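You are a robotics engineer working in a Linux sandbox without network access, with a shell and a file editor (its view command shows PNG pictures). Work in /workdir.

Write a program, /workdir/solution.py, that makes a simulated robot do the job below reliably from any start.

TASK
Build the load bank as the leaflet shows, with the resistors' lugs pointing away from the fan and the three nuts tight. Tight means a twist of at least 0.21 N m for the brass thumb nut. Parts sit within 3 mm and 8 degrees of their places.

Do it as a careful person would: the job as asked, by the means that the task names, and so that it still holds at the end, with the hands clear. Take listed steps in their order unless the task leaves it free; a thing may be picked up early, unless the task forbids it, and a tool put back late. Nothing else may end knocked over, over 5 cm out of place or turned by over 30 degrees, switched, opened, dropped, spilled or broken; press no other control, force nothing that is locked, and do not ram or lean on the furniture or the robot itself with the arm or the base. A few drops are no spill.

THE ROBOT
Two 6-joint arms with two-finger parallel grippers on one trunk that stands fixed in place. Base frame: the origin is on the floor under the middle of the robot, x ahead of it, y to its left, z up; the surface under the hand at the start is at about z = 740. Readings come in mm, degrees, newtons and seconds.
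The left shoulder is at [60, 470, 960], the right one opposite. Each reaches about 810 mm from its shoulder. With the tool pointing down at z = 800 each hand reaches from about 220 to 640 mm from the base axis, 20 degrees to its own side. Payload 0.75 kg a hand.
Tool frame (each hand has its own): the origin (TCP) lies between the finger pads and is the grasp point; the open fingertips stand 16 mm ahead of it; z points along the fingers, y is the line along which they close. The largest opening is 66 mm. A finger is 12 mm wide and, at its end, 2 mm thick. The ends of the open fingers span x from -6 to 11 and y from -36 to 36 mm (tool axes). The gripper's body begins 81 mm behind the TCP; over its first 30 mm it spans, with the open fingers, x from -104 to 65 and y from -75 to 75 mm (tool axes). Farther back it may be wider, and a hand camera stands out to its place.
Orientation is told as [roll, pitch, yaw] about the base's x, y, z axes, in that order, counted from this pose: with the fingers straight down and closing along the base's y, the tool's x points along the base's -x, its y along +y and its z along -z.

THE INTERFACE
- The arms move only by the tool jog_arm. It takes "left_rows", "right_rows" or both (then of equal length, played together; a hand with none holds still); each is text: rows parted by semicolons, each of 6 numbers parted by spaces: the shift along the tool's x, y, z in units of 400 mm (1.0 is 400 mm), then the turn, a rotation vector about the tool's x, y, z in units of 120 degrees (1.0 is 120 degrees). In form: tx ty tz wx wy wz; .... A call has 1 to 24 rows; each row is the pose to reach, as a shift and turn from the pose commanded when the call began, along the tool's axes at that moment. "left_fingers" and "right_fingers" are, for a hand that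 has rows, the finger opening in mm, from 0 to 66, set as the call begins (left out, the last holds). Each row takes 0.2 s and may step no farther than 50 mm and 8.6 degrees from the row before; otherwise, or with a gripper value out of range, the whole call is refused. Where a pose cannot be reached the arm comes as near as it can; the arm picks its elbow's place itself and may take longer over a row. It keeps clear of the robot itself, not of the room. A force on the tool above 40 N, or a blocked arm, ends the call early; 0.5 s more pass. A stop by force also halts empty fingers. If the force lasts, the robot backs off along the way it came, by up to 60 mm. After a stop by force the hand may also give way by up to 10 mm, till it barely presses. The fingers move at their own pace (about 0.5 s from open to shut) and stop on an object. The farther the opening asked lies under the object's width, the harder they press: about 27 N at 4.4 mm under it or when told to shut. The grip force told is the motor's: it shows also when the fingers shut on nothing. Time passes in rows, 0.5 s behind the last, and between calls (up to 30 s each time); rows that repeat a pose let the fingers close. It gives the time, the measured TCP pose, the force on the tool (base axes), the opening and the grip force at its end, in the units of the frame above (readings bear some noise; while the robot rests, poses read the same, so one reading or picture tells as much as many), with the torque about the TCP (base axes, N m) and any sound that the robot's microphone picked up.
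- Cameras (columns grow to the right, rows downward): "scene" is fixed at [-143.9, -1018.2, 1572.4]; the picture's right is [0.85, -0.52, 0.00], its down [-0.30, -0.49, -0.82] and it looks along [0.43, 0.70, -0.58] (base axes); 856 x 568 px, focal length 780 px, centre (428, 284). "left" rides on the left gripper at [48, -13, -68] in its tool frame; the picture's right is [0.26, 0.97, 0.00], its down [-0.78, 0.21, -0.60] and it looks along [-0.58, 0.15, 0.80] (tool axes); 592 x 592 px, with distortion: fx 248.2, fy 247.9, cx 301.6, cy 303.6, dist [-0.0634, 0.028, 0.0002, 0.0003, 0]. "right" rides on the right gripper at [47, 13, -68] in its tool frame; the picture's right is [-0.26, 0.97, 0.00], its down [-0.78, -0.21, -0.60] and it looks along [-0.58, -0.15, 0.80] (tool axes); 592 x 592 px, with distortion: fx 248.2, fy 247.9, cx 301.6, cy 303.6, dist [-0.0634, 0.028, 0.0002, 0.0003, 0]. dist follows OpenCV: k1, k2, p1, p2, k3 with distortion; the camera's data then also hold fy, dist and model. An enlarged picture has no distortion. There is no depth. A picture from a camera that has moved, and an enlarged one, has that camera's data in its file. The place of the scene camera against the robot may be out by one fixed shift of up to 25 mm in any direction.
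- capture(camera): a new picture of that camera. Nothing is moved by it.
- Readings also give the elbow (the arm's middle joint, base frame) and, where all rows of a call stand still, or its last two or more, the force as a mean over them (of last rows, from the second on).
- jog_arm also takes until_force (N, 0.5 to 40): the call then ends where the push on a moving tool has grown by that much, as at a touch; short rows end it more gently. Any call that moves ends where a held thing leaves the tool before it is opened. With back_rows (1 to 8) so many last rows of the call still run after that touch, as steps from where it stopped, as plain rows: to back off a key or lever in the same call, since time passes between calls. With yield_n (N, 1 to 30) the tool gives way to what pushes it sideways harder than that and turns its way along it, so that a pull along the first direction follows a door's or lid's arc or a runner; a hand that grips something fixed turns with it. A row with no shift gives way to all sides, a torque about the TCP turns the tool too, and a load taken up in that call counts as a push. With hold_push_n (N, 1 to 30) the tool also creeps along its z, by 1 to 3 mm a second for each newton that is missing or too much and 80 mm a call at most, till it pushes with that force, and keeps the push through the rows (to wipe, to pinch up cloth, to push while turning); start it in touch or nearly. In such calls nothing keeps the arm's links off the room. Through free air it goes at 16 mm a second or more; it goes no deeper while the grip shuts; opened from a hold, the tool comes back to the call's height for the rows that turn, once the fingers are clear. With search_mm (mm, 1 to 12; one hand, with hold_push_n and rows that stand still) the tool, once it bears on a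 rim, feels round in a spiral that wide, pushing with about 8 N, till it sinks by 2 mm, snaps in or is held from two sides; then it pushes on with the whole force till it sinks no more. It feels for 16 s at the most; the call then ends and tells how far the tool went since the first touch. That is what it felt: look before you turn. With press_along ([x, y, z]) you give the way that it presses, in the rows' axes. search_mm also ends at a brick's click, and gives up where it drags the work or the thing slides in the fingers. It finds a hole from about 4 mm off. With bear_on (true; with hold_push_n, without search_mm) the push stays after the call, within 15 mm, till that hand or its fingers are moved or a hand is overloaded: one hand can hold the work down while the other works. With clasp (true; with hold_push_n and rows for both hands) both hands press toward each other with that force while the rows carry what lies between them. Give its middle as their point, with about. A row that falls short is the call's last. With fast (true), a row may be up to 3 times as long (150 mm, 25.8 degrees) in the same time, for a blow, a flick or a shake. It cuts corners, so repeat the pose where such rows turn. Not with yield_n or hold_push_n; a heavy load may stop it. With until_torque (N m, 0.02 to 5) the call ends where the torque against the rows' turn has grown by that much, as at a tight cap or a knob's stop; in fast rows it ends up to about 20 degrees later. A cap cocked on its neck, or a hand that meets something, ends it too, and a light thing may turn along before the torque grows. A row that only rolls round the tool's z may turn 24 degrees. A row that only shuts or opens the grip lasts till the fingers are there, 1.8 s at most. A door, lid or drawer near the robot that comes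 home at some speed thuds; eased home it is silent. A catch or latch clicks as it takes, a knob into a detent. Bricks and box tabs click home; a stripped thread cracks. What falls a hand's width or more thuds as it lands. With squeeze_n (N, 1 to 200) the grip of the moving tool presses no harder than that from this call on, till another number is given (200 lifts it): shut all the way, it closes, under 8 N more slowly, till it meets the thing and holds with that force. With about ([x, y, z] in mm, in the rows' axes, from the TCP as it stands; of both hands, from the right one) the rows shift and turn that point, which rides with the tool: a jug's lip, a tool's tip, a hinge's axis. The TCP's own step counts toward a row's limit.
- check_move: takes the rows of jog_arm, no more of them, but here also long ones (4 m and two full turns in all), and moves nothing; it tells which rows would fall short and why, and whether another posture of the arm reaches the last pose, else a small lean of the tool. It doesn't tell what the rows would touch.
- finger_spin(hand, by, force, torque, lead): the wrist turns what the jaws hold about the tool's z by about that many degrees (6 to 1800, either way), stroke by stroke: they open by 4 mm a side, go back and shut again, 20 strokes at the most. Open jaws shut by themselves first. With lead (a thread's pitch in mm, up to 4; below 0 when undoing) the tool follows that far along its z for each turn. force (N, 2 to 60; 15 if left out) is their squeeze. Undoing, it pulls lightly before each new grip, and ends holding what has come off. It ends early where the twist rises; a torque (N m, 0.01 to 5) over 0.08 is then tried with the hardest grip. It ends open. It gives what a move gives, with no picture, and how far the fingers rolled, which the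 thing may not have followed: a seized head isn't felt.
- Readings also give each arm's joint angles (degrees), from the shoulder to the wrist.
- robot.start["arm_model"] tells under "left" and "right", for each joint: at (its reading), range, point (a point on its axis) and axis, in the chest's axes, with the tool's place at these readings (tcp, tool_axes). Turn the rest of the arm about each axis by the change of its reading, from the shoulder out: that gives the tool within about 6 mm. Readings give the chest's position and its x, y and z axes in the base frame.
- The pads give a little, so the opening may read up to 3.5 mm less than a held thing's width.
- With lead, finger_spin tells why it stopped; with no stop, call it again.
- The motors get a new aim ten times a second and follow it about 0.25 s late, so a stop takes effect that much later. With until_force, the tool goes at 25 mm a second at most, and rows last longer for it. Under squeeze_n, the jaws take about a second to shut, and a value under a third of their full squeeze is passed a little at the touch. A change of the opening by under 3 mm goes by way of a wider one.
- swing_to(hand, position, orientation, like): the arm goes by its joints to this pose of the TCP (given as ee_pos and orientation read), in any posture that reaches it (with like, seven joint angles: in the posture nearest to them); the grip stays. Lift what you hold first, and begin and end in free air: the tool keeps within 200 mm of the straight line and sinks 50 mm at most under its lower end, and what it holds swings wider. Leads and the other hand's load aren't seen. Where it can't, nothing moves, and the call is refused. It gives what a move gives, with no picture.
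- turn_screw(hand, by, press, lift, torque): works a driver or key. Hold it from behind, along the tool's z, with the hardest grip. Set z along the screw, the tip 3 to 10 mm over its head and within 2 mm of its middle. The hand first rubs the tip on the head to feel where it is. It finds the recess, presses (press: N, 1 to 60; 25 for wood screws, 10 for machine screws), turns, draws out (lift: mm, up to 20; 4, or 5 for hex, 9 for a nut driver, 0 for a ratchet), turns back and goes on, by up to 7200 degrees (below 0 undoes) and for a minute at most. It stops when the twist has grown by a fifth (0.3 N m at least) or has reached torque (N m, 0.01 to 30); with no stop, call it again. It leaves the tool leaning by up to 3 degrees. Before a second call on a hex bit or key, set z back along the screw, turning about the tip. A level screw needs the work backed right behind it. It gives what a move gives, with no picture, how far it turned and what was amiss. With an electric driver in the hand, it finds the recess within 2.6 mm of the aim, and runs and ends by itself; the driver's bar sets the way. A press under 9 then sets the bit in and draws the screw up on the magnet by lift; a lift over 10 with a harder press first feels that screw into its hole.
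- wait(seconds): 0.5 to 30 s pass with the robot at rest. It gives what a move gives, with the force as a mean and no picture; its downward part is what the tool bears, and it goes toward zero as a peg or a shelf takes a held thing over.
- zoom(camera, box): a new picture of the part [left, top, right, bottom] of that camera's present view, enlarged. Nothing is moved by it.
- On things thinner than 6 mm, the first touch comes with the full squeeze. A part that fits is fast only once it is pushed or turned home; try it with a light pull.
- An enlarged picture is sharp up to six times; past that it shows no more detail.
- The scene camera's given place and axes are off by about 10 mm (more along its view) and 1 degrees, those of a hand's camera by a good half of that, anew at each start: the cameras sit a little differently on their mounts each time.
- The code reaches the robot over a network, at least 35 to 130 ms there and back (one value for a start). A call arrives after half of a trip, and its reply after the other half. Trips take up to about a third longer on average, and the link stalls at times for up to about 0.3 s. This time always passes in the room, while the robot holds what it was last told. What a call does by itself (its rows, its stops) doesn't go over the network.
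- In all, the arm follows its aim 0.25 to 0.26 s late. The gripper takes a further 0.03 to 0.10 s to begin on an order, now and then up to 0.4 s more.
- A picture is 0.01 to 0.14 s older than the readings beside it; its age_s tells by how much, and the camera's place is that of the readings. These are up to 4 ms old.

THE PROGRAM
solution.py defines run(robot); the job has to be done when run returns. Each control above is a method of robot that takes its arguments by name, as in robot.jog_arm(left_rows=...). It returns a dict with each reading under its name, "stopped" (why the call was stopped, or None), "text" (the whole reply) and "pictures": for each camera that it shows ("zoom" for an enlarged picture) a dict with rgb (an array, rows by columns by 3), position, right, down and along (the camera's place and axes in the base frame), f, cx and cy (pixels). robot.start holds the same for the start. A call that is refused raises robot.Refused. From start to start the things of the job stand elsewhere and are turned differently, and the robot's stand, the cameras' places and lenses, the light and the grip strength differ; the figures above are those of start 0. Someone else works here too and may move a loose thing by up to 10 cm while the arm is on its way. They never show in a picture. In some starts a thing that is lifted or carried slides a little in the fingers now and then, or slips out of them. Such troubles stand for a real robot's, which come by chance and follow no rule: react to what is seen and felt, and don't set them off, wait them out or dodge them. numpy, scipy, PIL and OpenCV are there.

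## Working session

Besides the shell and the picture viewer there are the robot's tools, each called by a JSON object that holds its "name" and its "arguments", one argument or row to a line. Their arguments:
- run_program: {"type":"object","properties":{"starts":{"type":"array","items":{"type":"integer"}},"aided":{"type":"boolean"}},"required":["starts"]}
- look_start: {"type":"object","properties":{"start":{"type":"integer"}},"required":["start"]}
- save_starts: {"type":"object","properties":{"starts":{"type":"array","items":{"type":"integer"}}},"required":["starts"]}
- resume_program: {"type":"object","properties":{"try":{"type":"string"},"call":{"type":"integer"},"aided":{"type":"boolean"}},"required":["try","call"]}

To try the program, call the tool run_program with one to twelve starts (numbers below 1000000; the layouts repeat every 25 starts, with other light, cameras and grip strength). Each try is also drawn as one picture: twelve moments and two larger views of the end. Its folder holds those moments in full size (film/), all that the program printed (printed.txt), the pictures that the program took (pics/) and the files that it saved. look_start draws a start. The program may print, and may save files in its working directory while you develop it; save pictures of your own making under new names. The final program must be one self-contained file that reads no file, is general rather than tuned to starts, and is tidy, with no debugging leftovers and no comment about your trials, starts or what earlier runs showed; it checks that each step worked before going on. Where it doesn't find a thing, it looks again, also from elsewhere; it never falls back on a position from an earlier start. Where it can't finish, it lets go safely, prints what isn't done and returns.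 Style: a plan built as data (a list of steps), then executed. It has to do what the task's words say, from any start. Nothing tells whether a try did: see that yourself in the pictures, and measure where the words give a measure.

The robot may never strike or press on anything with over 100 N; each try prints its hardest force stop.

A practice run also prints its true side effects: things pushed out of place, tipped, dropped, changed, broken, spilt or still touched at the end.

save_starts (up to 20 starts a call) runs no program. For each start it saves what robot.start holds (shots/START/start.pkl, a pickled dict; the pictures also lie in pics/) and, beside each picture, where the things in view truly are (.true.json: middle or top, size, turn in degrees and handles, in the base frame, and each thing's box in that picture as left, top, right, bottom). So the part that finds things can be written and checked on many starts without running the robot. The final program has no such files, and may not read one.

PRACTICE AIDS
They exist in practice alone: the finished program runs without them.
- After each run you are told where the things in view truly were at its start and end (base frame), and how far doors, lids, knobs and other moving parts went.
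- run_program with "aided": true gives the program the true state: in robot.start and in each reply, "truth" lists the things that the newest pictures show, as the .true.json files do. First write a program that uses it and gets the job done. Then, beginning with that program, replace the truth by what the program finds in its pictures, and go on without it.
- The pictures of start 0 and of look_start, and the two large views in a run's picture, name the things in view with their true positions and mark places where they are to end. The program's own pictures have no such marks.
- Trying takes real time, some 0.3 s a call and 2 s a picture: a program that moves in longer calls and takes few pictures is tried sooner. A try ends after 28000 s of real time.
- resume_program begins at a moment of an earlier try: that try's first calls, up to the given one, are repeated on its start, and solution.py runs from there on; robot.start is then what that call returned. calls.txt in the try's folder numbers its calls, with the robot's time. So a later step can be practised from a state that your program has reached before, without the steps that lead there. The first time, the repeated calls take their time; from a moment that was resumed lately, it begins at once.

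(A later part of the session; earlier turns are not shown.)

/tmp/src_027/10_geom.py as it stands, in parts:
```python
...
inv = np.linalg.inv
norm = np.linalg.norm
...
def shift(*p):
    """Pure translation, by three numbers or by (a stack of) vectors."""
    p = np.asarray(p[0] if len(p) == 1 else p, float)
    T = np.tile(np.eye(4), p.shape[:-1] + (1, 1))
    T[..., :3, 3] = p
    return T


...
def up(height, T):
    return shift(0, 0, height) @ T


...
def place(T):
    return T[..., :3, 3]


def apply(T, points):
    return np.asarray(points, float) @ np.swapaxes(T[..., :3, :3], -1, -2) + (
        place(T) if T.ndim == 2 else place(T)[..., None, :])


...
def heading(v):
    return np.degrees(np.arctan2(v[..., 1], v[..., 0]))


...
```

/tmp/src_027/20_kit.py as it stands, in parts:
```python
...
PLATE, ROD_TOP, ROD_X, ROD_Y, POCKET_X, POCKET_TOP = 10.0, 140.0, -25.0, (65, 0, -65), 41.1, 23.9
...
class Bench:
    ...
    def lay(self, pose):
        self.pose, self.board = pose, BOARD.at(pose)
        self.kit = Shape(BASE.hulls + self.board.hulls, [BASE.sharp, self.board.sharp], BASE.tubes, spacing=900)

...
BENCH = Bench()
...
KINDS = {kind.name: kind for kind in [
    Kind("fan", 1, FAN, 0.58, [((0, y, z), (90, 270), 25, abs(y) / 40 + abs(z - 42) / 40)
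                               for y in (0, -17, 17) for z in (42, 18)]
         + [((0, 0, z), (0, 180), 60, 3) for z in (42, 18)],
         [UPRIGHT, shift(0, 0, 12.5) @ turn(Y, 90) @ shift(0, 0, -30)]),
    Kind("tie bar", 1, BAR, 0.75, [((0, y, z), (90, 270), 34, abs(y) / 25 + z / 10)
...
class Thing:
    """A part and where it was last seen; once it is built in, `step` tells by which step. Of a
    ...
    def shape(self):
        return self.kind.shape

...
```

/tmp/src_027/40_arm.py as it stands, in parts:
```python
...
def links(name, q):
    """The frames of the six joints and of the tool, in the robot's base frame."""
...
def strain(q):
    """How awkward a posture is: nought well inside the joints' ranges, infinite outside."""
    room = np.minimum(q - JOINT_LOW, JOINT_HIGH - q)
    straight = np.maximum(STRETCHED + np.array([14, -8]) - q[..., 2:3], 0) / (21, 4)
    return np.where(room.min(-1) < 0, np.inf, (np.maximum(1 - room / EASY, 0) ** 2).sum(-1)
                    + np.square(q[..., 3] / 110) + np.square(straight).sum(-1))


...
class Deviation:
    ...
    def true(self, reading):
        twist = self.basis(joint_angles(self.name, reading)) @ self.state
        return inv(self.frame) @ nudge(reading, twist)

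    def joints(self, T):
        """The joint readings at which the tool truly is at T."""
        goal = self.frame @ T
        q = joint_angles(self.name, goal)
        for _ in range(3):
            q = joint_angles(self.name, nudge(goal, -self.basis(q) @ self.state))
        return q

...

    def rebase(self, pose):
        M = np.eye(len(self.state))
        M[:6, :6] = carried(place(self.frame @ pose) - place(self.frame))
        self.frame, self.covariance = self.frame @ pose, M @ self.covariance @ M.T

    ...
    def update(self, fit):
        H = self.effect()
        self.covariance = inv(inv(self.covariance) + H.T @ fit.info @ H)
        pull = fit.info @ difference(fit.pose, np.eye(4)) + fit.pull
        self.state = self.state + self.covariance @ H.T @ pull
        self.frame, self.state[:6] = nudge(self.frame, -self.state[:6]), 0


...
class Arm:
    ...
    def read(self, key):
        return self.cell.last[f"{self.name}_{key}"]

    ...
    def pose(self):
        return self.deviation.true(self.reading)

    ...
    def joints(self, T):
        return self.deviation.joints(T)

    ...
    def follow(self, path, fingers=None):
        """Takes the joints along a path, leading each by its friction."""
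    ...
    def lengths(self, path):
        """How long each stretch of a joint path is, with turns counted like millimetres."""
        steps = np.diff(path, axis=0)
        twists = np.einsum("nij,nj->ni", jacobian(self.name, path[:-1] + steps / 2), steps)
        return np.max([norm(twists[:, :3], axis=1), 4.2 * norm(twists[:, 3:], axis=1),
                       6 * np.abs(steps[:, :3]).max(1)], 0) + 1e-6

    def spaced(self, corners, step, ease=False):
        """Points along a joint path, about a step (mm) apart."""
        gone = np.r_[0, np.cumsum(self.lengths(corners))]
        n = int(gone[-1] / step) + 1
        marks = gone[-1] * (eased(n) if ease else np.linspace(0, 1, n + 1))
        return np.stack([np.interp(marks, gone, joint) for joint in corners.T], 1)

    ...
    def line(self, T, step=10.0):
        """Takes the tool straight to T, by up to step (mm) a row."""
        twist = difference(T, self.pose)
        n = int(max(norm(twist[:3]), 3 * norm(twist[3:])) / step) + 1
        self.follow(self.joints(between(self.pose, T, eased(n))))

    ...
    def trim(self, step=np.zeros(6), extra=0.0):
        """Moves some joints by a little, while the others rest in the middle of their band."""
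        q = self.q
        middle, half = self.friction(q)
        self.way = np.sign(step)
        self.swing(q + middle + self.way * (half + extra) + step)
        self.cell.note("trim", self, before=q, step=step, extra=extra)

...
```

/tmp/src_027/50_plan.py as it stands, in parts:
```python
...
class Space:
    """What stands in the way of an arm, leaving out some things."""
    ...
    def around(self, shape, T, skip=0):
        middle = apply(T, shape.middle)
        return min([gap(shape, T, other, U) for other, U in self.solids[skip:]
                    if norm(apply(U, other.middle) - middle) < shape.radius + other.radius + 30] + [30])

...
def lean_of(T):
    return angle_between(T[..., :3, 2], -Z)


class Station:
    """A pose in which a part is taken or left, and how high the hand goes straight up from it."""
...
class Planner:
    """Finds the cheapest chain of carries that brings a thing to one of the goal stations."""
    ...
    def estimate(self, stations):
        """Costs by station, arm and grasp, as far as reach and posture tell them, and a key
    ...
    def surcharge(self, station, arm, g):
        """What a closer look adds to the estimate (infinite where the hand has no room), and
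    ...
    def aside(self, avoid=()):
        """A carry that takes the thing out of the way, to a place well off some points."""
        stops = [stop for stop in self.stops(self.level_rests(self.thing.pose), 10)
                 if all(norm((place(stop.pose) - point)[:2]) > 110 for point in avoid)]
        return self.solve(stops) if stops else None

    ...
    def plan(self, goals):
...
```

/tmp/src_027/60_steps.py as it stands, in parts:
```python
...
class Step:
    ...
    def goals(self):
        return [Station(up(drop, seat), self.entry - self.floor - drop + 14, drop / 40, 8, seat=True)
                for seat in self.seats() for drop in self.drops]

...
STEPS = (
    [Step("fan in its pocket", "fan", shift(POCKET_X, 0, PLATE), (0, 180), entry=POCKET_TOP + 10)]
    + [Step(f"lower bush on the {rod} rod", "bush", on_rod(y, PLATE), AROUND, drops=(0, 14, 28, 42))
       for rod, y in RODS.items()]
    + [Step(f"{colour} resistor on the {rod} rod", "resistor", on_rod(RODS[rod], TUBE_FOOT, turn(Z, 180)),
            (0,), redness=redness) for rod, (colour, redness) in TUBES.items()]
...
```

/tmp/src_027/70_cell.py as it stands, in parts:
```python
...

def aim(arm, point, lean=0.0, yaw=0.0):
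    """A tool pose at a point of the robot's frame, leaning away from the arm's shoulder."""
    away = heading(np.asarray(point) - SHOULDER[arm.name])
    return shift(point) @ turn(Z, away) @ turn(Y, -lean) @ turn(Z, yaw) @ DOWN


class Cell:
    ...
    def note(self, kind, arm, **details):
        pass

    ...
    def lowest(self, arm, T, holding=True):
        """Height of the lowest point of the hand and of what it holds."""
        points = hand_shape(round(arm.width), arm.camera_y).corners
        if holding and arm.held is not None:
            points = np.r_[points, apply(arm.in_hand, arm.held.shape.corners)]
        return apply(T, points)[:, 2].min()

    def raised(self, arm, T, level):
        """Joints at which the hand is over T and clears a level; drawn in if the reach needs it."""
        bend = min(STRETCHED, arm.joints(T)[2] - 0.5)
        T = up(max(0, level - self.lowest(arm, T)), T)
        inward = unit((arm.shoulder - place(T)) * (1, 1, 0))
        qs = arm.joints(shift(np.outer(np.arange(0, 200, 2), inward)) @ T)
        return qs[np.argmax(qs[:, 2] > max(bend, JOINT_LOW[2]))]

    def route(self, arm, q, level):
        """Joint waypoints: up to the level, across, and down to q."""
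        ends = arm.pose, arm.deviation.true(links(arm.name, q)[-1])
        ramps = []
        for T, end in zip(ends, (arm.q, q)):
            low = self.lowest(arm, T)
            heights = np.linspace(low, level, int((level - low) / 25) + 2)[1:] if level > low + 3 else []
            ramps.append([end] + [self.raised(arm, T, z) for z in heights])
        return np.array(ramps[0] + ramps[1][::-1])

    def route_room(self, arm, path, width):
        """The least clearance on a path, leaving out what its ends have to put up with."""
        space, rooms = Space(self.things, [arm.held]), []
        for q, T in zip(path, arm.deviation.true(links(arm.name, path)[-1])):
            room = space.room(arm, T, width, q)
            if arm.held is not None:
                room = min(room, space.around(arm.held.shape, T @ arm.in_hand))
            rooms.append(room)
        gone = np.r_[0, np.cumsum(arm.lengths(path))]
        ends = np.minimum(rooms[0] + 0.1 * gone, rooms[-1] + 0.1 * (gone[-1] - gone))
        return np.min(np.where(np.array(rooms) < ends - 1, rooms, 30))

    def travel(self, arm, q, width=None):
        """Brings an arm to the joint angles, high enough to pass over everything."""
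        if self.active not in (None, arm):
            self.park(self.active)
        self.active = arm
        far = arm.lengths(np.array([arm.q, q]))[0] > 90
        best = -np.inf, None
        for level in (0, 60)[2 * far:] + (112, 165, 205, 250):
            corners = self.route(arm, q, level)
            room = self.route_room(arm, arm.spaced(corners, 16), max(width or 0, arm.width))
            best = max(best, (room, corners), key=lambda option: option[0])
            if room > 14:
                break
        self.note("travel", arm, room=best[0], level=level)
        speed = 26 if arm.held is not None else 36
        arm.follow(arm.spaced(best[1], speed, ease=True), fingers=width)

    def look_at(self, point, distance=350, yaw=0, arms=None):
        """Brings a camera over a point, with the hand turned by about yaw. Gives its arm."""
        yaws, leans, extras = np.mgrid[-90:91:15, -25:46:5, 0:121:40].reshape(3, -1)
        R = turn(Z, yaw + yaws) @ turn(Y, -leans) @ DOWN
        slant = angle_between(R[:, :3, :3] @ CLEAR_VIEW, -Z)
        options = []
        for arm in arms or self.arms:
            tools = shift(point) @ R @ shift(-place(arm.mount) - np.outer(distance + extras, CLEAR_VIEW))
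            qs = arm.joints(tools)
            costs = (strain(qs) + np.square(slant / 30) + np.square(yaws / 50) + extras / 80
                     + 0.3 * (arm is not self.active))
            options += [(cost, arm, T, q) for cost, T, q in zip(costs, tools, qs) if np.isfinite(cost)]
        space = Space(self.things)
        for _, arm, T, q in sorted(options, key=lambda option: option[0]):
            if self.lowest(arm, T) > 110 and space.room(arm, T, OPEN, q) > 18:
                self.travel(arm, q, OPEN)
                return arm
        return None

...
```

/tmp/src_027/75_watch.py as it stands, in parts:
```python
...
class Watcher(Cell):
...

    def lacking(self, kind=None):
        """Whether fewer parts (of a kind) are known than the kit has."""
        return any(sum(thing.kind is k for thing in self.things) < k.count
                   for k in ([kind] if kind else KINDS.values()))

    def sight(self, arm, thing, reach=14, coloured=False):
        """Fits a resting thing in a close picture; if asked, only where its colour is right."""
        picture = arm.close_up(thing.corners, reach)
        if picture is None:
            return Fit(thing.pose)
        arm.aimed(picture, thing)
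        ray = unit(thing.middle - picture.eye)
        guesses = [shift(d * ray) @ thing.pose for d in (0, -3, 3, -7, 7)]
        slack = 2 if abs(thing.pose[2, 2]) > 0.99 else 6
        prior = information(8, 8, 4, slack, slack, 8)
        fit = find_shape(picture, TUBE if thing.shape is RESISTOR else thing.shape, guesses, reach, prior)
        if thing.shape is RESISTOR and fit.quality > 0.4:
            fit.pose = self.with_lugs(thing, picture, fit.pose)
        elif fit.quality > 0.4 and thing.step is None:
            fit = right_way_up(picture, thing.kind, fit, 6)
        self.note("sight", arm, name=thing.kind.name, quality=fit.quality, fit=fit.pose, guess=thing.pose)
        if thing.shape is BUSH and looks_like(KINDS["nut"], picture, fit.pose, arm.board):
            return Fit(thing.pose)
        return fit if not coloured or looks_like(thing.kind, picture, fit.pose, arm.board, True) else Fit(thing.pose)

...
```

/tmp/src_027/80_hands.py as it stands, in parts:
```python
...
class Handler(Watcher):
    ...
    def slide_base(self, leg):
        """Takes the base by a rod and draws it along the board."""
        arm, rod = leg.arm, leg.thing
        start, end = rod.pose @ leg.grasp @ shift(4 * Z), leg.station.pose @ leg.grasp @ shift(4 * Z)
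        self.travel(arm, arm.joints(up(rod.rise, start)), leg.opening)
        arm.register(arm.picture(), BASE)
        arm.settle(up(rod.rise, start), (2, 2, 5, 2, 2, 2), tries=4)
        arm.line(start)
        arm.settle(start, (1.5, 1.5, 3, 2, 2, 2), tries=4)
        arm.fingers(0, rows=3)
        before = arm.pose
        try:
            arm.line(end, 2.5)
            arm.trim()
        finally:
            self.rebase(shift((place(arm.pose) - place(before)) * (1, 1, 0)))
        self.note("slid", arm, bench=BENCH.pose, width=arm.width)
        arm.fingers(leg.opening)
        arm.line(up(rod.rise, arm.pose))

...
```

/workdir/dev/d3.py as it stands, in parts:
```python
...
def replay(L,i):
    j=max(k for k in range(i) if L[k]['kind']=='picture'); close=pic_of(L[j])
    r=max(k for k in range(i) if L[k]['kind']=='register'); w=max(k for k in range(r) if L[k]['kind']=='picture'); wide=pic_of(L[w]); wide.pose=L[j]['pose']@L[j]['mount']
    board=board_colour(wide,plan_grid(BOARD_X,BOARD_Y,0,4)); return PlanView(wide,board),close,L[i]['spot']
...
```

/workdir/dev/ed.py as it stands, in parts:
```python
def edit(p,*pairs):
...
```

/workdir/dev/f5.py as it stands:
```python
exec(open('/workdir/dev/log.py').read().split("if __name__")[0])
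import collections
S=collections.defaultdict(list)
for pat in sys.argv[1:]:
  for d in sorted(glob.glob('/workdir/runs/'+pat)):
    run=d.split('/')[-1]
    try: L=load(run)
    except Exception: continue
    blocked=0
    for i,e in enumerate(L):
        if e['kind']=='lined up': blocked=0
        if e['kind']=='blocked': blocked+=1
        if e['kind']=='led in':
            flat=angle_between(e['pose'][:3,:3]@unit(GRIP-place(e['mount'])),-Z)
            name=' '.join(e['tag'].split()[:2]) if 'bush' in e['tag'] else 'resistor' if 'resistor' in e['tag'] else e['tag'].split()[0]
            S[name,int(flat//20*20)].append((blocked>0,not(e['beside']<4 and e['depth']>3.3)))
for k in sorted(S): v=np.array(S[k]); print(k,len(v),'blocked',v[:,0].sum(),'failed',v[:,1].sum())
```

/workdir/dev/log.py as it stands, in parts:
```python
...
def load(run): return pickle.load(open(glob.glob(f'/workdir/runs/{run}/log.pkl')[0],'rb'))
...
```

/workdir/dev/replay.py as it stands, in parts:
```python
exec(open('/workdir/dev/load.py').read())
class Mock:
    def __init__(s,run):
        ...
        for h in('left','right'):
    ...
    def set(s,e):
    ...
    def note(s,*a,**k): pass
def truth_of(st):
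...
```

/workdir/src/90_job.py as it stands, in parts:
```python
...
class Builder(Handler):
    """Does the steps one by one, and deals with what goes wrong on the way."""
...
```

```bash
cd /workdir && cat > /tmp/e4.py <<'EOF'
exec(open('/workdir/dev/ed.py').read())
edit('70_cell.py',
 (('    def route(self, arm, q, level):','    def route_room('),'''    def route(self, arm, start, end, level):
        """Joint waypoints between two postures: up to the level, across, and down."""
        ramps = []
        for q in start, end:
            T = arm.pose_at(q)
            low = self.lowest(arm, T)
            heights = np.linspace(low, level, int((level - low) / 25) + 2)[1:] if level > low + 3 else []
            ramps.append([q] + [self.raised(arm, T, z) for z in heights])
        across = np.linspace(ramps[0][-1], ramps[1][-1], 7)[1:-1]
        across = [q if self.lowest(arm, T) > level - 5 else self.raised(arm, T, level)
                  for q, T in zip(across, arm.pose_at(across))]
        return np.array(ramps[0] + across + ramps[1][::-1])

    def low_routes(self, arm, q):
        """Routes on which a part stays near the board, so that it would not fall far: straight
        to its goal, or to a gate beside the base at which it is raised."""
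        goal = arm.pose_at(q)
        start, end = (apply(T @ arm.in_hand, arm.held.shape.middle) * (1, 1, 0) for T in (arm.pose, goal))
        height = self.lowest(arm, goal)
        gates = sorted(GATES, key=lambda gate: norm(gate - start) + 1.3 * norm(gate - end))
        for level in (LOW, HIGH)[self.lacking():]:
            if height < level + 15:
                yield self.route(arm, arm.q, q, level)
            for gate in gates[:5]:
                via = arm.joints(shift(gate - end + (level - height) * Z) @ goal)
                if strain(via) < strain(q) + 1.5:
                    yield np.r_[self.route(arm, arm.q, via, level), self.route(arm, via, q, max(level, height))]

'''),
 ('zip(path, arm.deviation.true(links(arm.name, path)[-1]))','zip(path, arm.pose_at(path))'),
 (('        far = arm.lengths(','    def look_at('),'''        far = arm.lengths(np.array([arm.q, q]))[0] > 90
        low = self.low_routes(arm, q) if far and arm.held and self.lowest(arm, arm.pose) < HIGH - 20 else ()
        direct = (self.route(arm, arm.q, q, level) for level in (0, LOW + 10)[2 * far:] + (HIGH, 165, 205, 250))
        best = -np.inf, None
        for corners, wariness in itertools.chain(zip(low, itertools.repeat(4)), zip(direct, itertools.repeat(0))):
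            room = self.route_room(arm, arm.spaced(corners, 16), max(width or 0, arm.width)) - wariness
            best = max(best, (room, corners), key=lambda option: option[0])
            if room > 14:
                break
        self.note("travel", arm, room=best[0], level=wariness, corners=best[1])
        arm.follow(arm.spaced(best[1], 26 if arm.held else 36, ease=True), fingers=width)

'''),
 ('''def aim(arm, point''','''LOW, HIGH = 50, 112  # levels that clear the small parts, and a standing resistor
GATES = np.array([(-80, y, 0) for y in ROD_Y] + [(x, y, 0) for x in (-25, 45) for y in (-135, 135)])


def aim(arm, point'''),
 ('''    def rebase(self, pose):''','''    def lacking(self, kind=None):
        """Whether fewer parts (of a kind) are known than the kit has."""
        return any(sum(thing.kind is k for thing in self.things) < k.count
                   for k in ([kind] if kind else KINDS.values()))

    def rebase(self, pose):'''))
edit('75_watch.py',(('    def lacking(self, kind=None):','    def sight('),''))
edit('40_arm.py',('''    def joints(self, T):
        return self.deviation.joints(T)
''','''    def joints(self, T):
        return self.deviation.joints(T)

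    def pose_at(self, q):
        return self.deviation.true(links(self.name, q)[-1])
'''))
edit('80_hands.py',('''space.room(
                    arm, arm.deviation.true(links(arm.name, path[-1])[-1]), arm.width, path[-1]) > 3:''','''space.room(arm, arm.pose_at(path[-1]), arm.width, path[-1]) > 3:'''),
 ('''            arm.line(end, 2.5)
            arm.trim()
''','''            arm.line(end, 2.5)
            arm.line(shift(0.6 * (place(end) - place(arm.pose)) * (1, 1, 0)) @ end, 2.5)  # the soft arm trails
            arm.trim()
'''))
EOF
python3 /tmp/e4.py && ./build.sh dev/logs.py && cat dev/load.py | head -8; cat > dev/g5.py <<'EOF'
exec(open('/workdir/dev/replay.py').read())
import collections
stat=collections.Counter()
for st in sys.argv[1:]:
    run='028_start'+st; m=Mock(run); L=m.L
    c=Builder.__new__(Builder); c.last=m.last; c.arms=list(m.arms.values()); c.active=None
    for a in c.arms: a.cell=c
    S={pickle.load(open(f,'rb'))['title']:pickle.load(open(f,'rb')) for f in sorted(glob.glob(f'runs/{run}/state_*.pkl'))[::-1]}
    for i,e in enumerate(L):
        if e['kind']!='shut': continue
        leg=[x for x in L[:i] if x['kind']=='leg'][-1]
        try:
            h=[x for x in L[i:i+6] if x['kind']=='hold'][0]; j=[k for k in range(i,i+8) if L[k]['kind']=='travel'][0]
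        except IndexError: continue
        if L[j+1]['kind']!='follow': continue
        s=S[e['tag']]; BENCH.lay(s['bench'])
        a=m.arms[e['h']]; a.deviation.__dict__.update(s['arms'][e['h']]['dev']); m.set(L[j])
        c.things=[Thing(KINDS[k],p) for k,p,_ in leg['things']]
        a.held=min((t for t in c.things if t.kind.name==leg['name']),key=lambda t:norm(place(t.pose)-place(leg['pick']))); a.in_hand=inv(h['pose'])@h['fit']
        out={}
        c.note=lambda kind,arm,**k: out.update(k); a.follow=lambda path,fingers=None: out.update(path=path)
        t=time.time(); c.active=a; c.travel(a,L[j+1]['goal']); P=a.pose_at(out['path'])
        low=np.array([c.lowest(a,T) for T in P]); pos=place(P@a.in_hand)
        k=np.argmax(low>75) if (low>75).any() else -1; k2=np.argmax(low>125) if (low>125).any() else -1
        print(st,e['h'][0],leg['name'][:5],'%.1fs'%(time.time()-t),'w%d room%.0f rows%d(%d) min%.0f max%.0f'%(out['level'],out['room'],len(P),(L[j+1]['t']-L[j]['t'])/0.2,low.min(),low.max()),pos[0,:2].round(),'>75',k,pos[k,:2].round(),'>125',k2,pos[k2,:2].round(),pos[-1,:2].round(),'el%.0f'%out['path'][:,2].min())
        a.held=None
EOF
python3 dev/g5.py 60 58 43 61 | cut -c1-170
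```

```text
2680 solution.py
import glob,pickle,sys,time
for f in sorted(glob.glob('/workdir/src/*.py')): exec(compile(open(f).read(),f,'exec'))
np.set_printoptions(precision=2,suppress=True,linewidth=200)
def draw(pic,items,label=''):
    im=cv2.resize(pic.rgb,None,fx=2,fy=2,interpolation=cv2.INTER_CUBIC)
    for k,(shape,T) in enumerate(items):
        for u in pic.edges(shape,T)[1]: cv2.circle(im,(int((u[0]*2+.5)*16),int((u[1]*2+.5)*16)),36,[(255,0,0),(0,0,255),(255,0,255)][k%3],-1,cv2.LINE_AA,4)
    cv2.putText(im,label,(8,40),0,1.3,(255,255,0),3)
60 r fan 0.0s w4 room26 rows17(25) min50 max54 [  28. -325.] >75 -1 [42.  1.] >125 -1 [42.  1.] [42.  1.] el43
60 l bush 0.6s w0 room30 rows17(22) min59 max165 [149. 273.] >75 1 [149. 273.] >125 3 [149. 273.] [-13.  65.] el59
60 r bush 1.0s w0 room22 rows34(45) min45 max165 [-213.  -52.] >75 2 [-213.  -52.] >125 4 [-213.  -52.] [-26.  -0.] el54
60 l bush 1.0s w0 room19 rows35(46) min47 max165 [-207.  349.] >75 2 [-207.  349.] >125 4 [-207.  349.] [-25. -65.] el56
60 l resis 0.6s w0 room20 rows16(21) min53 max164 [-155.   44.] >75 2 [-155.   44.] >125 4 [-155.   44.] [-1. 65.] el47
60 r resis 0.1s w4 room15 rows30(37) min51 max162 [-179. -351.] >75 15 [ -18. -135.] >125 17 [ -18. -135.] [-1. -0.] el40
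60 l resis 0.5s w0 room16 rows32(39) min30 max115 [-25. 369.] >75 2 [-25. 369.] >125 -1 [-150.    5.] [-150.    5.] el51
60 r resis 0.5s w0 room22 rows14(20) min51 max165 [-150.    4.] >75 2 [-150.    4.] >125 4 [-150.    4.] [ -1. -65.] el43
60 r bush 0.9s w0 room21 rows25(35) min52 max165 [-128. -182.] >75 2 [-128. -182.] >125 4 [-128. -182.] [-26.  65.] el51
60 r bush 1.1s w0 room22 rows28(38) min54 max165 [-127. -241.] >75 2 [-127. -241.] >125 4 [-127. -241.] [-25.  -1.] el53
60 r bush 0.8s w0 room22 rows27(34) min55 max165 [-127. -300.] >75 1 [-127. -300.] >125 3 [-127. -300.] [-25. -65.] el61
60 l tie b 0.5s w4 room26 rows16(19) min64 max155 [ 76. 251.] >75 1 [ 76. 251.] >125 8 [ 45. 135.] [11.  1.] el38
60 l nut 0.7s w0 room22 rows18(22) min55 max171 [-176.  101.] >75 2 [-176.  101.] >125 4 [-176.  101.] [-25.  65.] el52
60 l nut 0.5s w0 room22 rows15(19) min56 max165 [-174. -116.] >75 2 [-174. -116.] >125 4 [-174. -116.] [-26.   0.] el54
58 r nut 0.8s w0 room20 rows35(50) min30 max165 [149. 122.] >75 1 [148. 122.] >125 3 [144. 119.] [-135.    5.] el45
43 r fan 0.2s w4 room20 rows52(67) min46 max51 [ 139. -296.] >75 -1 [41.  1.] >125 -1 [41.  1.] [41.  1.] el45
43 l bush 1.1s w0 room21 rows28(39) min55 max165 [-159.  149.] >75 2 [-159.  149.] >125 3 [-159.  149.] [-12.  65.] el71
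43 l bush 0.8s w0 room30 rows15(19) min55 max165 [115. 127.] >75 2 [115. 127.] >125 4 [115. 127.] [-25.   0.] el59
43 l bush 0.5s w4 room17 rows25(33) min53 max156 [-186.  268.] >75 2 [-186.  268.] >125 19 [-80. -65.] [-25. -65.] el58
43 l resis 0.1s w4 room18 rows34(42) min49 max156 [-106.  206.] >75 28 [-73.  65.] >125 30 [-73.  65.] [-49.  65.] el63
43 r resis 0.9s w0 room22 rows43(56) min51 max165 [-148. -351.] >75 2 [-148. -351.] >125 4 [-148. -351.] [-25.  -0.] el38
43 l resis 0.9s w0 room17 rows42(50) min20 max113 [-54. 340.] >75 2 [-54. 340.] >125 -1 [-144.  -10.] [-144.  -10.] el56
43 r resis 0.5s w0 room22 rows13(18) min55 max166 [-145.  -14.] >75 1 [-145.  -14.] >125 4 [-145.  -14.] [ -1. -65.] el46
43 r bush 1.1s w0 room22 rows31(41) min55 max165 [-127. -301.] >75 1 [-127. -301.] >125 3 [-127. -301.] [-25.  65.] el53
43 r bush 1.1s w0 room22 rows28(38) min57 max165 [-126. -239.] >75 1 [-126. -239.] >125 3 [-126. -239.] [-24.  -0.] el53
43 r bush 0.0s w4 room17 rows14(23) min30 max50 [-103.  -94.] >75 -1 [ -41. -273.] >125 -1 [ -41. -273.] [ -41. -273.] el78
43 r bush 1.4s w0 room23 rows46(52) min53 max165 [ -43. -273.] >75 2 [ -43. -273.] >125 4 [ -43. -273.] [-25. -65.] el74
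43 l tie b 0.8s w0 room23 rows17(20) min64 max165 [ 76. 252.] >75 1 [ 76. 252.] >125 3 [ 76. 252.] [-51.  26.] el53
43 l nut 1.3s w0 room22 rows39(46) min46 max165 [-202.   76.] >75 2 [-202.   76.] >125 4 [-202.   76.] [-25.  64.] el76
43 r nut 0.7s w0 room22 rows28(35) min46 max165 [-220. -186.] >75 2 [-220. -186.] >125 4 [-220. -186.] [-25.  -1.] el55
43 r nut 0.7s w0 room29 rows13(17) min57 max165 [  88. -159.] >75 1 [  88. -159.] >125 4 [  87. -160.] [-25. -65.] el47
61 r fan 1.1s w0 room21 rows34(45) min50 max165 [-125.   -7.] >75 2 [-125.   -7.] >125 4 [-125.   -7.] [41.  0.] el46
61 r bush 0.9s w0 room19 rows37(45) min47 max165 [-204.   -4.] >75 2 [-204.   -4.] >125 4 [-204.   -4.] [-13.  65.] el60
61 r bush 0.5s w0 room22 rows18(22) min53 max166 [-150.  238.] >75 2 [-152.  234.] >125 4 [-155.  226.] [-14.   1.] el46
61 l bush 0.5s w0 room13 rows16(21) min30 max114 [-42. 338.] >75 2 [-42. 338.] >125 -1 [-60. 155.] [-60. 155.] el63
61 l bush 0.3s w4 room17 rows17(25) min30 max112 [ 11. 136.] >75 2 [ 11. 136.] >125 -1 [-136.   20.] [-136.   20.] el56
61 r bush 1.6s w0 room22 rows42(53) min54 max165 [-137.   19.] >75 2 [-137.   19.] >125 3 [-137.   19.] [-17. -56.] el54
61 r resis 0.2s w4 room18 rows61(67) min46 max158 [-116.  -76.] >75 52 [-73.   0.] >125 54 [-73.   0.] [-61.  65.] el62
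61 r resis 0.7s w0 room30 rows16(20) min54 max165 [121. -70.] >75 2 [121. -70.] >125 4 [121. -70.] [-42. -17.] el46
61 l resis 0.1s w4 room18 rows43(56) min30 max64 [-196.  405.] >75 -1 [-36. 177.] >125 -1 [-36. 177.] [-36. 177.] el68
61 r resis 0.8s w0 room14 rows27(43) min54 max165 [-36. 176.] >75 2 [-36. 176.] >125 4 [-36. 176.] [-17. -56.] el61
61 r bush 0.5s w4 room16 rows41(40) min46 max161 [-124. -240.] >75 26 [ -25. -135.] >125 28 [ -25. -135.] [-25.  65.] el55
61 r bush 0.7s w4 room14 rows31(28) min56 max158 [-127. -180.] >75 1 [-127. -180.] >125 21 [ -25. -135.] [-25.  -0.] el54
61 r bush 0.7s w0 room15 rows18(21) min57 max156 [-125. -302.] >75 1 [-125. -302.] >125 5 [ -90. -264.] [-25. -65.] el70
61 l tie b 0.6s w4 room26 rows18(18) min63 max154 [ 77. 252.] >75 1 [ 77. 252.] >125 8 [ 45. 135.] [11.  1.] el39
61 r nut 0.5s w0 room22 rows14(18) min54 max165 [-176.  140.] >75 2 [-176.  140.] >125 4 [-176.  140.] [-26.  65.] el54
61 r nut 0.5s w0 room22 rows15(19) min55 max165 [-193.   93.] >75 2 [-193.   93.] >125 4 [-193.   93.] [-25.   1.] el63
61 l nut 0.4s w0 room22 rows29(40) min46 max165 [-204.  199.] >75 2 [-204.  199.] >125 4 [-204.  199.] [-25. -66.] el50
```

```bash
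cd /workdir && cat > dev/g6.py <<'EOF'
src=open('/workdir/dev/g5.py').read()
dbg='''
        if n in WANT:
            q=L[j+1]['goal']; print('CASE',leg['name'],'lacking',c.lacking(),'strain',strain(q).round(2))
            for cor in c.low_routes(a,q):
                path=a.spaced(cor,16); P=a.pose_at(path); sp=Space(c.things,[a.held])
                hr=np.array([sp.room(a,T,a.width,qq) for T,qq in zip(P,path)]); pr=np.array([sp.around(a.held.shape,T@a.in_hand) for T in P])
                f=lambda r:'%.0f@%s'%(r.min(),place(P[r.argmin()]@a.in_hand).round())
                print('   ',round(c.route_room(a,path,a.width)),'hand',f(hr),'part',f(pr))
        n+=1
        out={}
'''
WANT=[1,2,3,4,8,10,12,13]; n=0
exec(src.replace("        out={}\n",dbg).replace("        print(st,e","        0 and print(st,e"))
EOF
python3 dev/g6.py 60 | cut -c1-150
```

```text
CASE bush lacking False strain 0.0
    14 hand 14@[ -2.  77. 156.] part 16@[ -2.  77. 156.]
    17 hand 14@[-13.  65. 156.] part 16@[-13.  65. 156.]
    7 hand 12@[ 36. 137.  50.] part 7@[-30.  90.  50.]
    -9 hand -9@[14. 74. 50.] part 2@[-10.  53.  50.]
    -11 hand -11@[43. 59. 50.] part -5@[23. 34. 50.]
    14 hand 14@[ -2.  77. 156.] part 16@[ -2.  77. 156.]
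    17 hand 14@[-13.  65. 156.] part 16@[-13.  65. 156.]
    7 hand 11@[-18.  98. 113.] part 7@[-32.  89. 113.]
    -3 hand -3@[-23.  41. 112.] part 2@[-10.  52. 112.]
    -5 hand -5@[  2.  10. 112.] part -2@[ -9.  -2. 112.]
CASE bush lacking False strain 0.11
    7 hand 7@[-81.  -2.  50.] part 16@[-26.  -0. 156.]
    18 hand 15@[-26.  -0. 156.] part 16@[-26.  -0. 156.]
    -8 hand -8@[-96.  31.  55.] part 16@[-48.  22. 156.]
    15 hand 15@[-26.  -0. 156.] part 16@[-26.  -0. 156.]
    16 hand 15@[-26.  -0. 156.] part 16@[-26.  -0. 156.]
    18 hand 15@[-26.  -0. 156.] part 16@[-26.  -0. 156.]
    16 hand 15@[-26.  -0. 156.] part 16@[-26.  -0. 156.]
    15 hand 15@[-26.  -0. 156.] part 16@[-26.  -0. 156.]
CASE bush lacking False strain 0.1
    -13 hand -13@[-77.   7.  51.] part 10@[-52.  71.  55.]
    1 hand 1@[-79.  67.  50.] part 16@[-25. -65. 156.]
    -11 hand -11@[-56.  -4.  54.] part -0@[-42.  63.  57.]
    13 hand 13@[-25. -65. 156.] part 13@[-57.  70. 117.]
    17 hand 13@[-25. -65. 156.] part 16@[-25. -65. 156.]
    2 hand 3@[-45.  62. 119.] part 2@[-44.  75. 119.]
    16 hand 13@[-25. -65. 156.] part 16@[-25. -65. 156.]
    13 hand 13@[-16. -51. 155.] part 15@[  5.  -9. 154.]
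CASE resistor lacking False strain 0.31
    17 hand 22@[-156.   44.   43.] part 16@[ -1.  65. 156.]
    16 hand 22@[-156.   44.   43.] part 16@[-47.  22. 156.]
    17 hand 22@[-156.   44.   43.] part 16@[ -1.  65. 156.]
    16 hand 22@[-156.   44.   43.] part 16@[-30.  26. 156.]
    2 hand 3@[-30.  93.  52.] part 2@[-45.  86.  51.]
    17 hand 22@[-156.   44.   43.] part 16@[ -1.  65. 156.]
    16 hand 22@[-156.   44.   43.] part 16@[-47.  22. 156.]
    17 hand 22@[-156.   44.   43.] part 16@[ -1.  65. 156.]
    6 hand 22@[-156.   44.   43.] part 6@[-42.  86. 113.]
CASE bush lacking False strain 0.19
    -5 hand 1@[-53. -98.  67.] part -5@[-50. -69.  67.]
    -3 hand -0@[-37. -93.  77.] part -3@[-46. -84.  75.]
    8 hand 12@[ -79. -100.   67.] part 8@[-64.  -6.  67.]
    7 hand 15@[-62. -47. 129.] part 7@[-60. -62. 129.]
    7 hand 13@[-55. -89. 126.] part 7@[-63. -80. 127.]
    9 hand 17@[-71.  26. 129.] part 9@[-68. -11. 129.]
    18 hand 19@[-26.  65. 173.] part 16@[-26.  65. 173.]
CASE bush lacking False strain 0.0
    16 hand 22@[-127. -300.   62.] part 16@[-25. -65. 173.]
    11 hand 11@[-80. -65. 118.] part 11@[-80. -65. 118.]
    16 hand 19@[  45. -135.   67.] part 16@[-13. -76. 173.]
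    3 hand 3@[-78. -34.  67.] part 11@[-80.   0. 101.]
    16 hand 22@[-127. -300.   62.] part 16@[-25. -65. 173.]
    14 hand 19@[-81. -70. 129.] part 14@[-81. -77. 129.]
    16 hand 22@[-127. -300.   62.] part 16@[-13. -76. 173.]
    11 hand 17@[-78. -52. 125.] part 11@[-78. -52. 125.]
CASE nut lacking False strain 0.09
    4 hand 4@[-80.  65.  57.] part 12@[-80.  65. 104.]
    9 hand 9@[-28. 134.  50.] part 15@[-25.  65. 156.]
    4 hand 4@[-80.  -0.  54.] part 12@[-80.  -0. 100.]
    -10 hand -10@[-20. 107.  52.] part 10@[-32. 104.  52.]
    16 hand 18@[-85.  66. 112.] part 15@[-25.  65. 156.]
    16 hand 21@[-57. 122. 113.] part 15@[-25.  65. 156.]
    14 hand 18@[-80.  -0. 113.] part 14@[-80.  -0. 113.]
    -2 hand 1@[-32. 103. 117.] part -2@[-44. 100. 117.]
CASE nut lacking False strain 0.0
    12 hand 12@[-80. -65.  82.] part 12@[-80. -65.  82.]
    11 hand 11@[-86. -10.  50.] part 12@[-80.  -0. 100.]
    10 hand 10@[-84.  48.  50.] part 12@[-80.  65.  80.]
    15 hand 19@[-80. -65. 114.] part 15@[-80. -65. 114.]
    15 hand 19@[-80.  -0. 115.] part 15@[-26.   0. 155.]
    13 hand 19@[-80.  64. 112.] part 13@[-80.  64. 112.]
```

```bash
cd /workdir && cat > /tmp/e5.py <<'EOF'
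exec(open('/workdir/dev/ed.py').read())
edit('70_cell.py',
 ('''        for corners, wariness in itertools.chain(zip(low, itertools.repeat(4)), zip(direct, itertools.repeat(0))):
            room = self.route_room(arm, arm.spaced(corners, 16), max(width or 0, arm.width)) - wariness
''','''        for corners in itertools.chain(low, direct):
            room = self.route_room(arm, arm.spaced(corners, 16), max(width or 0, arm.width))
'''),('level=wariness, corners=best[1])','level=len(best[1]))'),
 ('max(level, height))]','max(level, height + 8))]'),
 ('GATES = np.array([(-80, y, 0) for y in ROD_Y] + [(x, y, 0) for x in (-25, 45) for y in (-135, 135)])',
  'GATES = np.array([(-98, y, 0) for y in ROD_Y] + [(x, y, 0) for x in (-70, -10, 55) for y in (-152, 152)])'),
 ('gates[:5]','gates[:6]'))
EOF
python3 /tmp/e5.py && python3 dev/g5.py 60 58 43 61 | cut -c1-170
```

```text
60 r fan 0.0s w8 room30 rows17(25) min50 max54 [  28. -325.] >75 -1 [42.  1.] >125 -1 [42.  1.] [42.  1.] el43
60 l bush 0.1s w20 room25 rows17(22) min49 max164 [144. 264.] >75 7 [ 55. 152.] >125 9 [ 55. 152.] [-13.  65.] el67
60 r bush 0.2s w21 room22 rows43(45) min45 max167 [-213.  -52.] >75 30 [-98. -65.] >125 32 [-98. -65.] [-26.  -0.] el56
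60 l bush 0.5s w22 room22 rows45(46) min47 max167 [-207.  349.] >75 2 [-207.  349.] >125 34 [-98.  -0.] [-25. -65.] el56
60 l resis 0.1s w21 room22 rows23(21) min47 max166 [-155.   45.] >75 11 [-91.  65.] >125 13 [-91.  65.] [-1. 65.] el47
60 r resis 0.1s w21 room22 rows31(37) min51 max169 [-179. -351.] >75 16 [-91. -65.] >125 18 [-91. -65.] [-1. -0.] el40
60 l resis 0.3s w14 room16 rows32(39) min30 max115 [-25. 369.] >75 2 [-25. 369.] >125 -1 [-150.    5.] [-150.    5.] el51
60 r resis 0.1s w21 room21 rows14(20) min50 max163 [-149.    4.] >75 4 [-91.   0.] >125 6 [-91.   0.] [ -1. -65.] el43
60 r bush 0.4s w21 room15 rows28(35) min49 max164 [-127. -181.] >75 19 [-98.  65.] >125 21 [-98.  65.] [-26.  65.] el53
60 r bush 0.1s w21 room22 rows36(38) min49 max167 [-127. -240.] >75 22 [-98. -65.] >125 24 [-98. -65.] [-25.  -1.] el53
60 r bush 0.1s w21 room22 rows34(34) min50 max167 [-127. -299.] >75 22 [ -70. -152.] >125 24 [ -70. -152.] [-25. -65.] el61
60 l tie b 0.1s w20 room30 rows17(19) min51 max163 [ 74. 241.] >75 5 [ 55. 152.] >125 7 [ 55. 152.] [11.  1.] el38
60 l nut 0.1s w21 room16 rows17(22) min50 max165 [-173.   99.] >75 7 [-98.  65.] >125 9 [-98.  65.] [-25.  65.] el53
60 l nut 0.1s w21 room22 rows14(19) min50 max163 [-169. -113.] >75 5 [-98. -65.] >125 7 [-98. -65.] [-26.   0.] el56
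58 r nut 1.0s w18 room20 rows35(50) min30 max165 [149. 122.] >75 1 [148. 122.] >125 3 [144. 119.] [-135.    5.] el45
43 r fan 0.1s w7 room16 rows47(67) min46 max51 [ 140. -294.] >75 -1 [41.  1.] >125 -1 [41.  1.] [41.  1.] el45
43 l bush 0.1s w21 room22 rows32(39) min49 max166 [-159.  149.] >75 22 [-98.  65.] >125 24 [-98.  65.] [-12.  65.] el75
43 l bush 0.1s w21 room20 rows19(19) min48 max163 [113. 128.] >75 6 [ 55. 152.] >125 9 [ 55. 152.] [-25.   0.] el62
43 l bush 0.3s w21 room18 rows26(33) min49 max164 [-184.  265.] >75 17 [-98. -65.] >125 19 [-98. -65.] [-25. -65.] el57
43 l resis 0.1s w21 room22 rows39(42) min49 max166 [-106.  206.] >75 28 [-63. 152.] >125 30 [-63. 152.] [-49.  65.] el62
43 r resis 0.1s w21 room22 rows52(56) min49 max168 [-148. -351.] >75 38 [-91. -65.] >125 40 [-91. -65.] [-25.  -0.] el38
43 l resis 0.3s w17 room18 rows45(50) min20 max51 [-54. 340.] >75 -1 [-144.  -10.] >125 -1 [-144.  -10.] [-144.  -10.] el61
43 r resis 0.1s w21 room22 rows16(18) min50 max166 [-141.  -17.] >75 4 [-91. -65.] >125 7 [-91. -65.] [ -1. -65.] el46
43 r bush 0.3s w21 room16 rows41(41) min46 max171 [-125. -301.] >75 24 [-98. -65.] >125 26 [-98. -65.] [-25.  65.] el54
43 r bush 0.1s w21 room22 rows36(38) min49 max167 [-126. -237.] >75 22 [-98. -65.] >125 24 [-98. -65.] [-24.  -0.] el54
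43 r bush 0.0s w9 room21 rows14(23) min30 max50 [-103.  -94.] >75 -1 [ -41. -273.] >125 -1 [ -41. -273.] [ -41. -273.] el78
43 r bush 0.1s w21 room26 rows48(52) min49 max165 [ -43. -273.] >75 39 [ -10. -152.] >125 41 [ -10. -152.] [-25. -65.] el77
43 l tie b 0.1s w20 room23 rows17(20) min50 max163 [ 75. 242.] >75 5 [ 55. 152.] >125 7 [ 55. 152.] [-51.  26.] el52
43 l nut 0.1s w21 room22 rows42(46) min46 max164 [-202.   76.] >75 34 [-98.  65.] >125 36 [-98.  65.] [-25.  64.] el77
43 r nut 0.1s w22 room22 rows36(35) min47 max167 [-220. -186.] >75 2 [-220. -186.] >125 25 [-98. -65.] [-25.  -1.] el55
43 r nut 0.1s w20 room23 rows14(17) min48 max164 [  83. -158.] >75 4 [  55. -152.] >125 6 [  55. -152.] [-25. -65.] el56
61 r fan 1.6s w17 room21 rows34(45) min50 max165 [-125.   -7.] >75 2 [-125.   -7.] >125 4 [-125.   -7.] [41.  0.] el46
61 r bush 0.1s w21 room22 rows41(45) min47 max164 [-204.   -4.] >75 32 [-98.  65.] >125 34 [-98.  65.] [-13.  65.] el60
61 r bush 0.1s w21 room22 rows20(22) min47 max163 [-149.  235.] >75 10 [-98.  65.] >125 13 [-98.  65.] [-14.   1.] el48
61 l bush 0.7s w16 room13 rows11(21) min30 max51 [-42. 335.] >75 -1 [-60. 155.] >125 -1 [-60. 155.] [-60. 155.] el67
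61 l bush 0.1s w16 room15 rows11(25) min30 max50 [  9. 135.] >75 -1 [-136.   20.] >125 -1 [-136.   20.] [-136.   20.] el60
61 r bush 1.6s w21 room16 rows49(53) min54 max166 [-137.   19.] >75 1 [-137.   19.] >125 39 [ -70. -152.] [-17. -56.] el61
61 r resis 0.2s w21 room22 rows62(67) min45 max166 [-116.  -76.] >75 51 [-91.   0.] >125 53 [-91.   0.] [-61.  65.] el61
61 r resis 0.2s w21 room26 rows22(20) min47 max164 [120. -72.] >75 10 [  62. -152.] >125 12 [  62. -152.] [-42. -17.] el61
61 l resis 0.1s w9 room22 rows43(56) min30 max64 [-196.  405.] >75 -1 [-36. 177.] >125 -1 [-36. 177.] [-36. 177.] el68
61 r resis 0.9s w21 room15 rows35(43) min54 max164 [-36. 176.] >75 2 [-36. 176.] >125 24 [-67. 147.] [-17. -56.] el40
61 r bush 0.2s w21 room17 rows43(40) min46 max171 [-125. -239.] >75 27 [-98. -65.] >125 29 [-98. -65.] [-25.  65.] el54
61 r bush 0.2s w21 room16 rows35(28) min50 max170 [-126. -180.] >75 19 [ -70. -152.] >125 21 [ -70. -152.] [-25.  -0.] el53
61 r bush 0.1s w20 room17 rows25(21) min48 max166 [-122. -298.] >75 14 [ -70. -152.] >125 16 [ -70. -152.] [-25. -65.] el69
61 l tie b 0.1s w20 room30 rows17(18) min50 max162 [ 75. 242.] >75 5 [ 55. 152.] >125 7 [ 55. 152.] [11.  1.] el39
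61 r nut 0.1s w21 room17 rows16(18) min50 max164 [-173.  138.] >75 6 [-98.  65.] >125 8 [-98.  65.] [-26.  65.] el54
61 r nut 0.3s w21 room22 rows15(19) min55 max164 [-193.   93.] >75 2 [-193.   93.] >125 8 [-98.  65.] [-25.   1.] el63
61 l nut 0.1s w21 room21 rows41(40) min46 max167 [-204.  199.] >75 23 [-10. 152.] >125 25 [-10. 152.] [-25. -66.] el50
```

```bash
cd /workdir && cat > dev/g7.py <<'EOF'
exec(open('/workdir/dev/replay.py').read())
run='028_start60'; m=Mock(run); L=m.L; arms=[m.arms['right'],m.arms['left']]
S=pickle.load(open(f'runs/{run}/state_13.pkl','rb'))
for a in arms: a.deviation.__dict__.update(S['arms'][a.name]['dev'])
things=[Thing(KINDS[k],p) for k,p,s,*_ in S['things'] if s is not None]
sp=[x for x in L if x['kind']=='spot' and x['name']=='nut'][-1]
nut=Thing(KINDS['nut'],sp['fit']); things.append(nut); print(place(nut.pose))
pl=Planner(arms,things,nut); st=Station(nut.pose,45)
costs,keys=pl.estimate([st]); c=costs[0]
for k in np.argsort(c.ravel())[:14]:
    a,g=divmod(k,c.shape[1]); T=nut.pose@nut.kind.grasps[g]; q=arms[a].joints(T)
    print(arms[a].name,c[a,g].round(2),'lean',lean_of(T).round(),'head',heading(T[:3,2]).round(),q.round(),'room',[round(pl.space.room(arms[a],up(h,T),36,arms[a].joints(up(h,T)))) for h in (0,20,45)],pl.surcharge(st,arms[a],g))
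print(np.isfinite(c).sum())
t=time.time(); l=pl.aside(); print(l and l.cost, time.time()-t)
t=time.time(); l=pl.plan(STEPS[-1].goals()); print(l and l.cost, time.time()-t)
EOF
python3 dev/g7.py | cut -c1-170
```

```text
[ 93.02 -56.05  15.22]
right 0.94 lean 45.0 head 45.0 [ 36.  60.  59.  20.  18. -24.] room [-12, -12, -13] (inf, 66.0)
right 0.94 lean 45.0 head 30.0 [ 40.  60.  59. -25.  18.  33.] room [-12, -12, -14] (inf, 66.0)
right 1.03 lean 45.0 head 30.0 [  40.   60.   61.  -28.   16. -144.] room [-12, -12, -15] (inf, 66.0)
right 1.04 lean 45.0 head 45.0 [ 36.  60.  61.  23.  16. 154.] room [-14, -14, -15] (inf, 66.0)
right 1.06 lean 38.0 head 45.0 [ 36.  63.  49.   9.  32. -12.] room [-15, -9, -5] (inf, 66.0)
right 1.06 lean 38.0 head 30.0 [ 39.  63.  49. -13.  32.  21.] room [-12, -11, -4] (inf, 66.0)
right 1.11 lean 45.0 head 60.0 [ 32.  63.  55.  43.  29. 122.] room [-2, -4, -6] (inf, 66.0)
right 1.13 lean 45.0 head 15.0 [  44.   63.   55.  -47.   29. -113.] room [-34, -27, -16] (inf, 66.0)
right 1.2 lean 45.0 head 60.0 [ 32.  63.  53.  40.  30. -55.] room [0, -4, -6] (inf, 66.0)
right 1.21 lean 45.0 head 15.0 [ 44.  63.  53. -44.  30.  64.] room [-33, -25, -14] (inf, 66.0)
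right 1.35 lean 38.0 head 30.0 [  40.   62.   52.  -14.   29. -158.] room [-12, -12, -14] (inf, 66.0)
right 1.37 lean 38.0 head 45.0 [ 36.  62.  52.   9.  29. 167.] room [-12, -12, -13] (inf, 66.0)
right 1.4 lean 53.0 head 60.0 [ 31.  62.  60.  66.  25. -80.] room [-1, -5, -6] (inf, 66.0)
right 1.41 lean 53.0 head 60.0 [31. 62. 61. 69. 24. 96.] room [-31, 4, -6] (inf, 66.0)
28
None 0.4611971378326416
None 0.780860424041748
```

```bash
cd /workdir && python3 dev/f5.py '028*' | tail -25 | cut -c1-200; python3 dev/log.py 028_start56 leg,event,sight,spot,inspect,"wrong way up","led in" 620 820 | cut -c1-150
```

```text
('fan', 0) 1 blocked 0 failed 0
('fan', 20) 3 blocked 0 failed 0
('fan', 40) 6 blocked 0 failed 0
('fan', 80) 1 blocked 0 failed 0
('lower bush', 0) 1 blocked 0 failed 0
('lower bush', 20) 4 blocked 1 failed 0
('lower bush', 40) 16 blocked 3 failed 0
('lower bush', 60) 12 blocked 5 failed 0
('nut', 0) 9 blocked 1 failed 1
('nut', 20) 6 blocked 0 failed 0
('nut', 40) 13 blocked 3 failed 1
('nut', 60) 5 blocked 1 failed 0
('resistor', 0) 12 blocked 0 failed 0
('resistor', 20) 8 blocked 0 failed 0
('resistor', 40) 10 blocked 0 failed 0
('resistor', 60) 4 blocked 0 failed 0
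('resistor', 80) 1 blocked 0 failed 0
('tie', 0) 6 blocked 0 failed 0
('tie', 20) 4 blocked 0 failed 0
('tie', 60) 1 blocked 0 failed 0
('upper bush', 0) 4 blocked 0 failed 0
('upper bush', 20) 13 blocked 2 failed 0
('upper bush', 40) 13 blocked 3 failed 0
('upper bush', 60) 3 blocked 0 failed 0
## upper bush on the middle rod
734 625 r sight q0.92 0.5 0.4 -0.5 -0.0 0.0 -0.0
735 625 r inspect quality=0.92 count=63.61 miss=[ 0.62 -0.48  0.05]
## upper bush on the right rod
737 625 l leg tie bar c4.0 [ 74. 250.  12.][30. 30.][-75. 335.   0.]
749 640 l sight q0.99 1.0 0.0 0.7 0.0 -2.1 0.0
772 663 l leg bush c14.5 [123. 241.   0.][37. 38.][-150.  335.    0.]
782 673 l sight q0.92 0.5 -1.4 0.6 -0.1 -0.1 -0.0
788 682 - event what=stopped in row 1 (left hand): the held thing left the tool; the commanded pose is now the measured one|
795 691 l spot [133.5 242.5] bush [125. 239.   0.] tilt 0
796 691 l leg bush c14.8 [125. 239.   0.][37. 38.][-150.  335.    0.]
806 706 l sight q0.92 -0.2 -0.2 0.4 -0.1 -0.1 -0.0
826 728 l leg bush c9.3 [-148.  337.    0.][45. 45.][-157.36  210.75   15.  ]
836 735 l sight q0.98 -0.3 0.1 0.3 0.1 0.2 -0.0
860 762 r leg bush c2.7 [-158.  211.   15.][38. 52.] seat
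872 778 r sight q0.89 -0.1 0.6 0.6 0.0 -0.0 0.1
910 808 r led in beside=1.04 depth=8.68 turned=1.64
922 816 r sight q1.00 -0.3 0.1 -0.5 -0.0 0.2 0.0
923 816 r inspect quality=1.0 count=66.7 miss=[ 0.41 -0.45  0.23]
## tie bar over the rods
925 816 l leg tie bar c12.4 [-73. 334.   1.][52. 52.] seat
```

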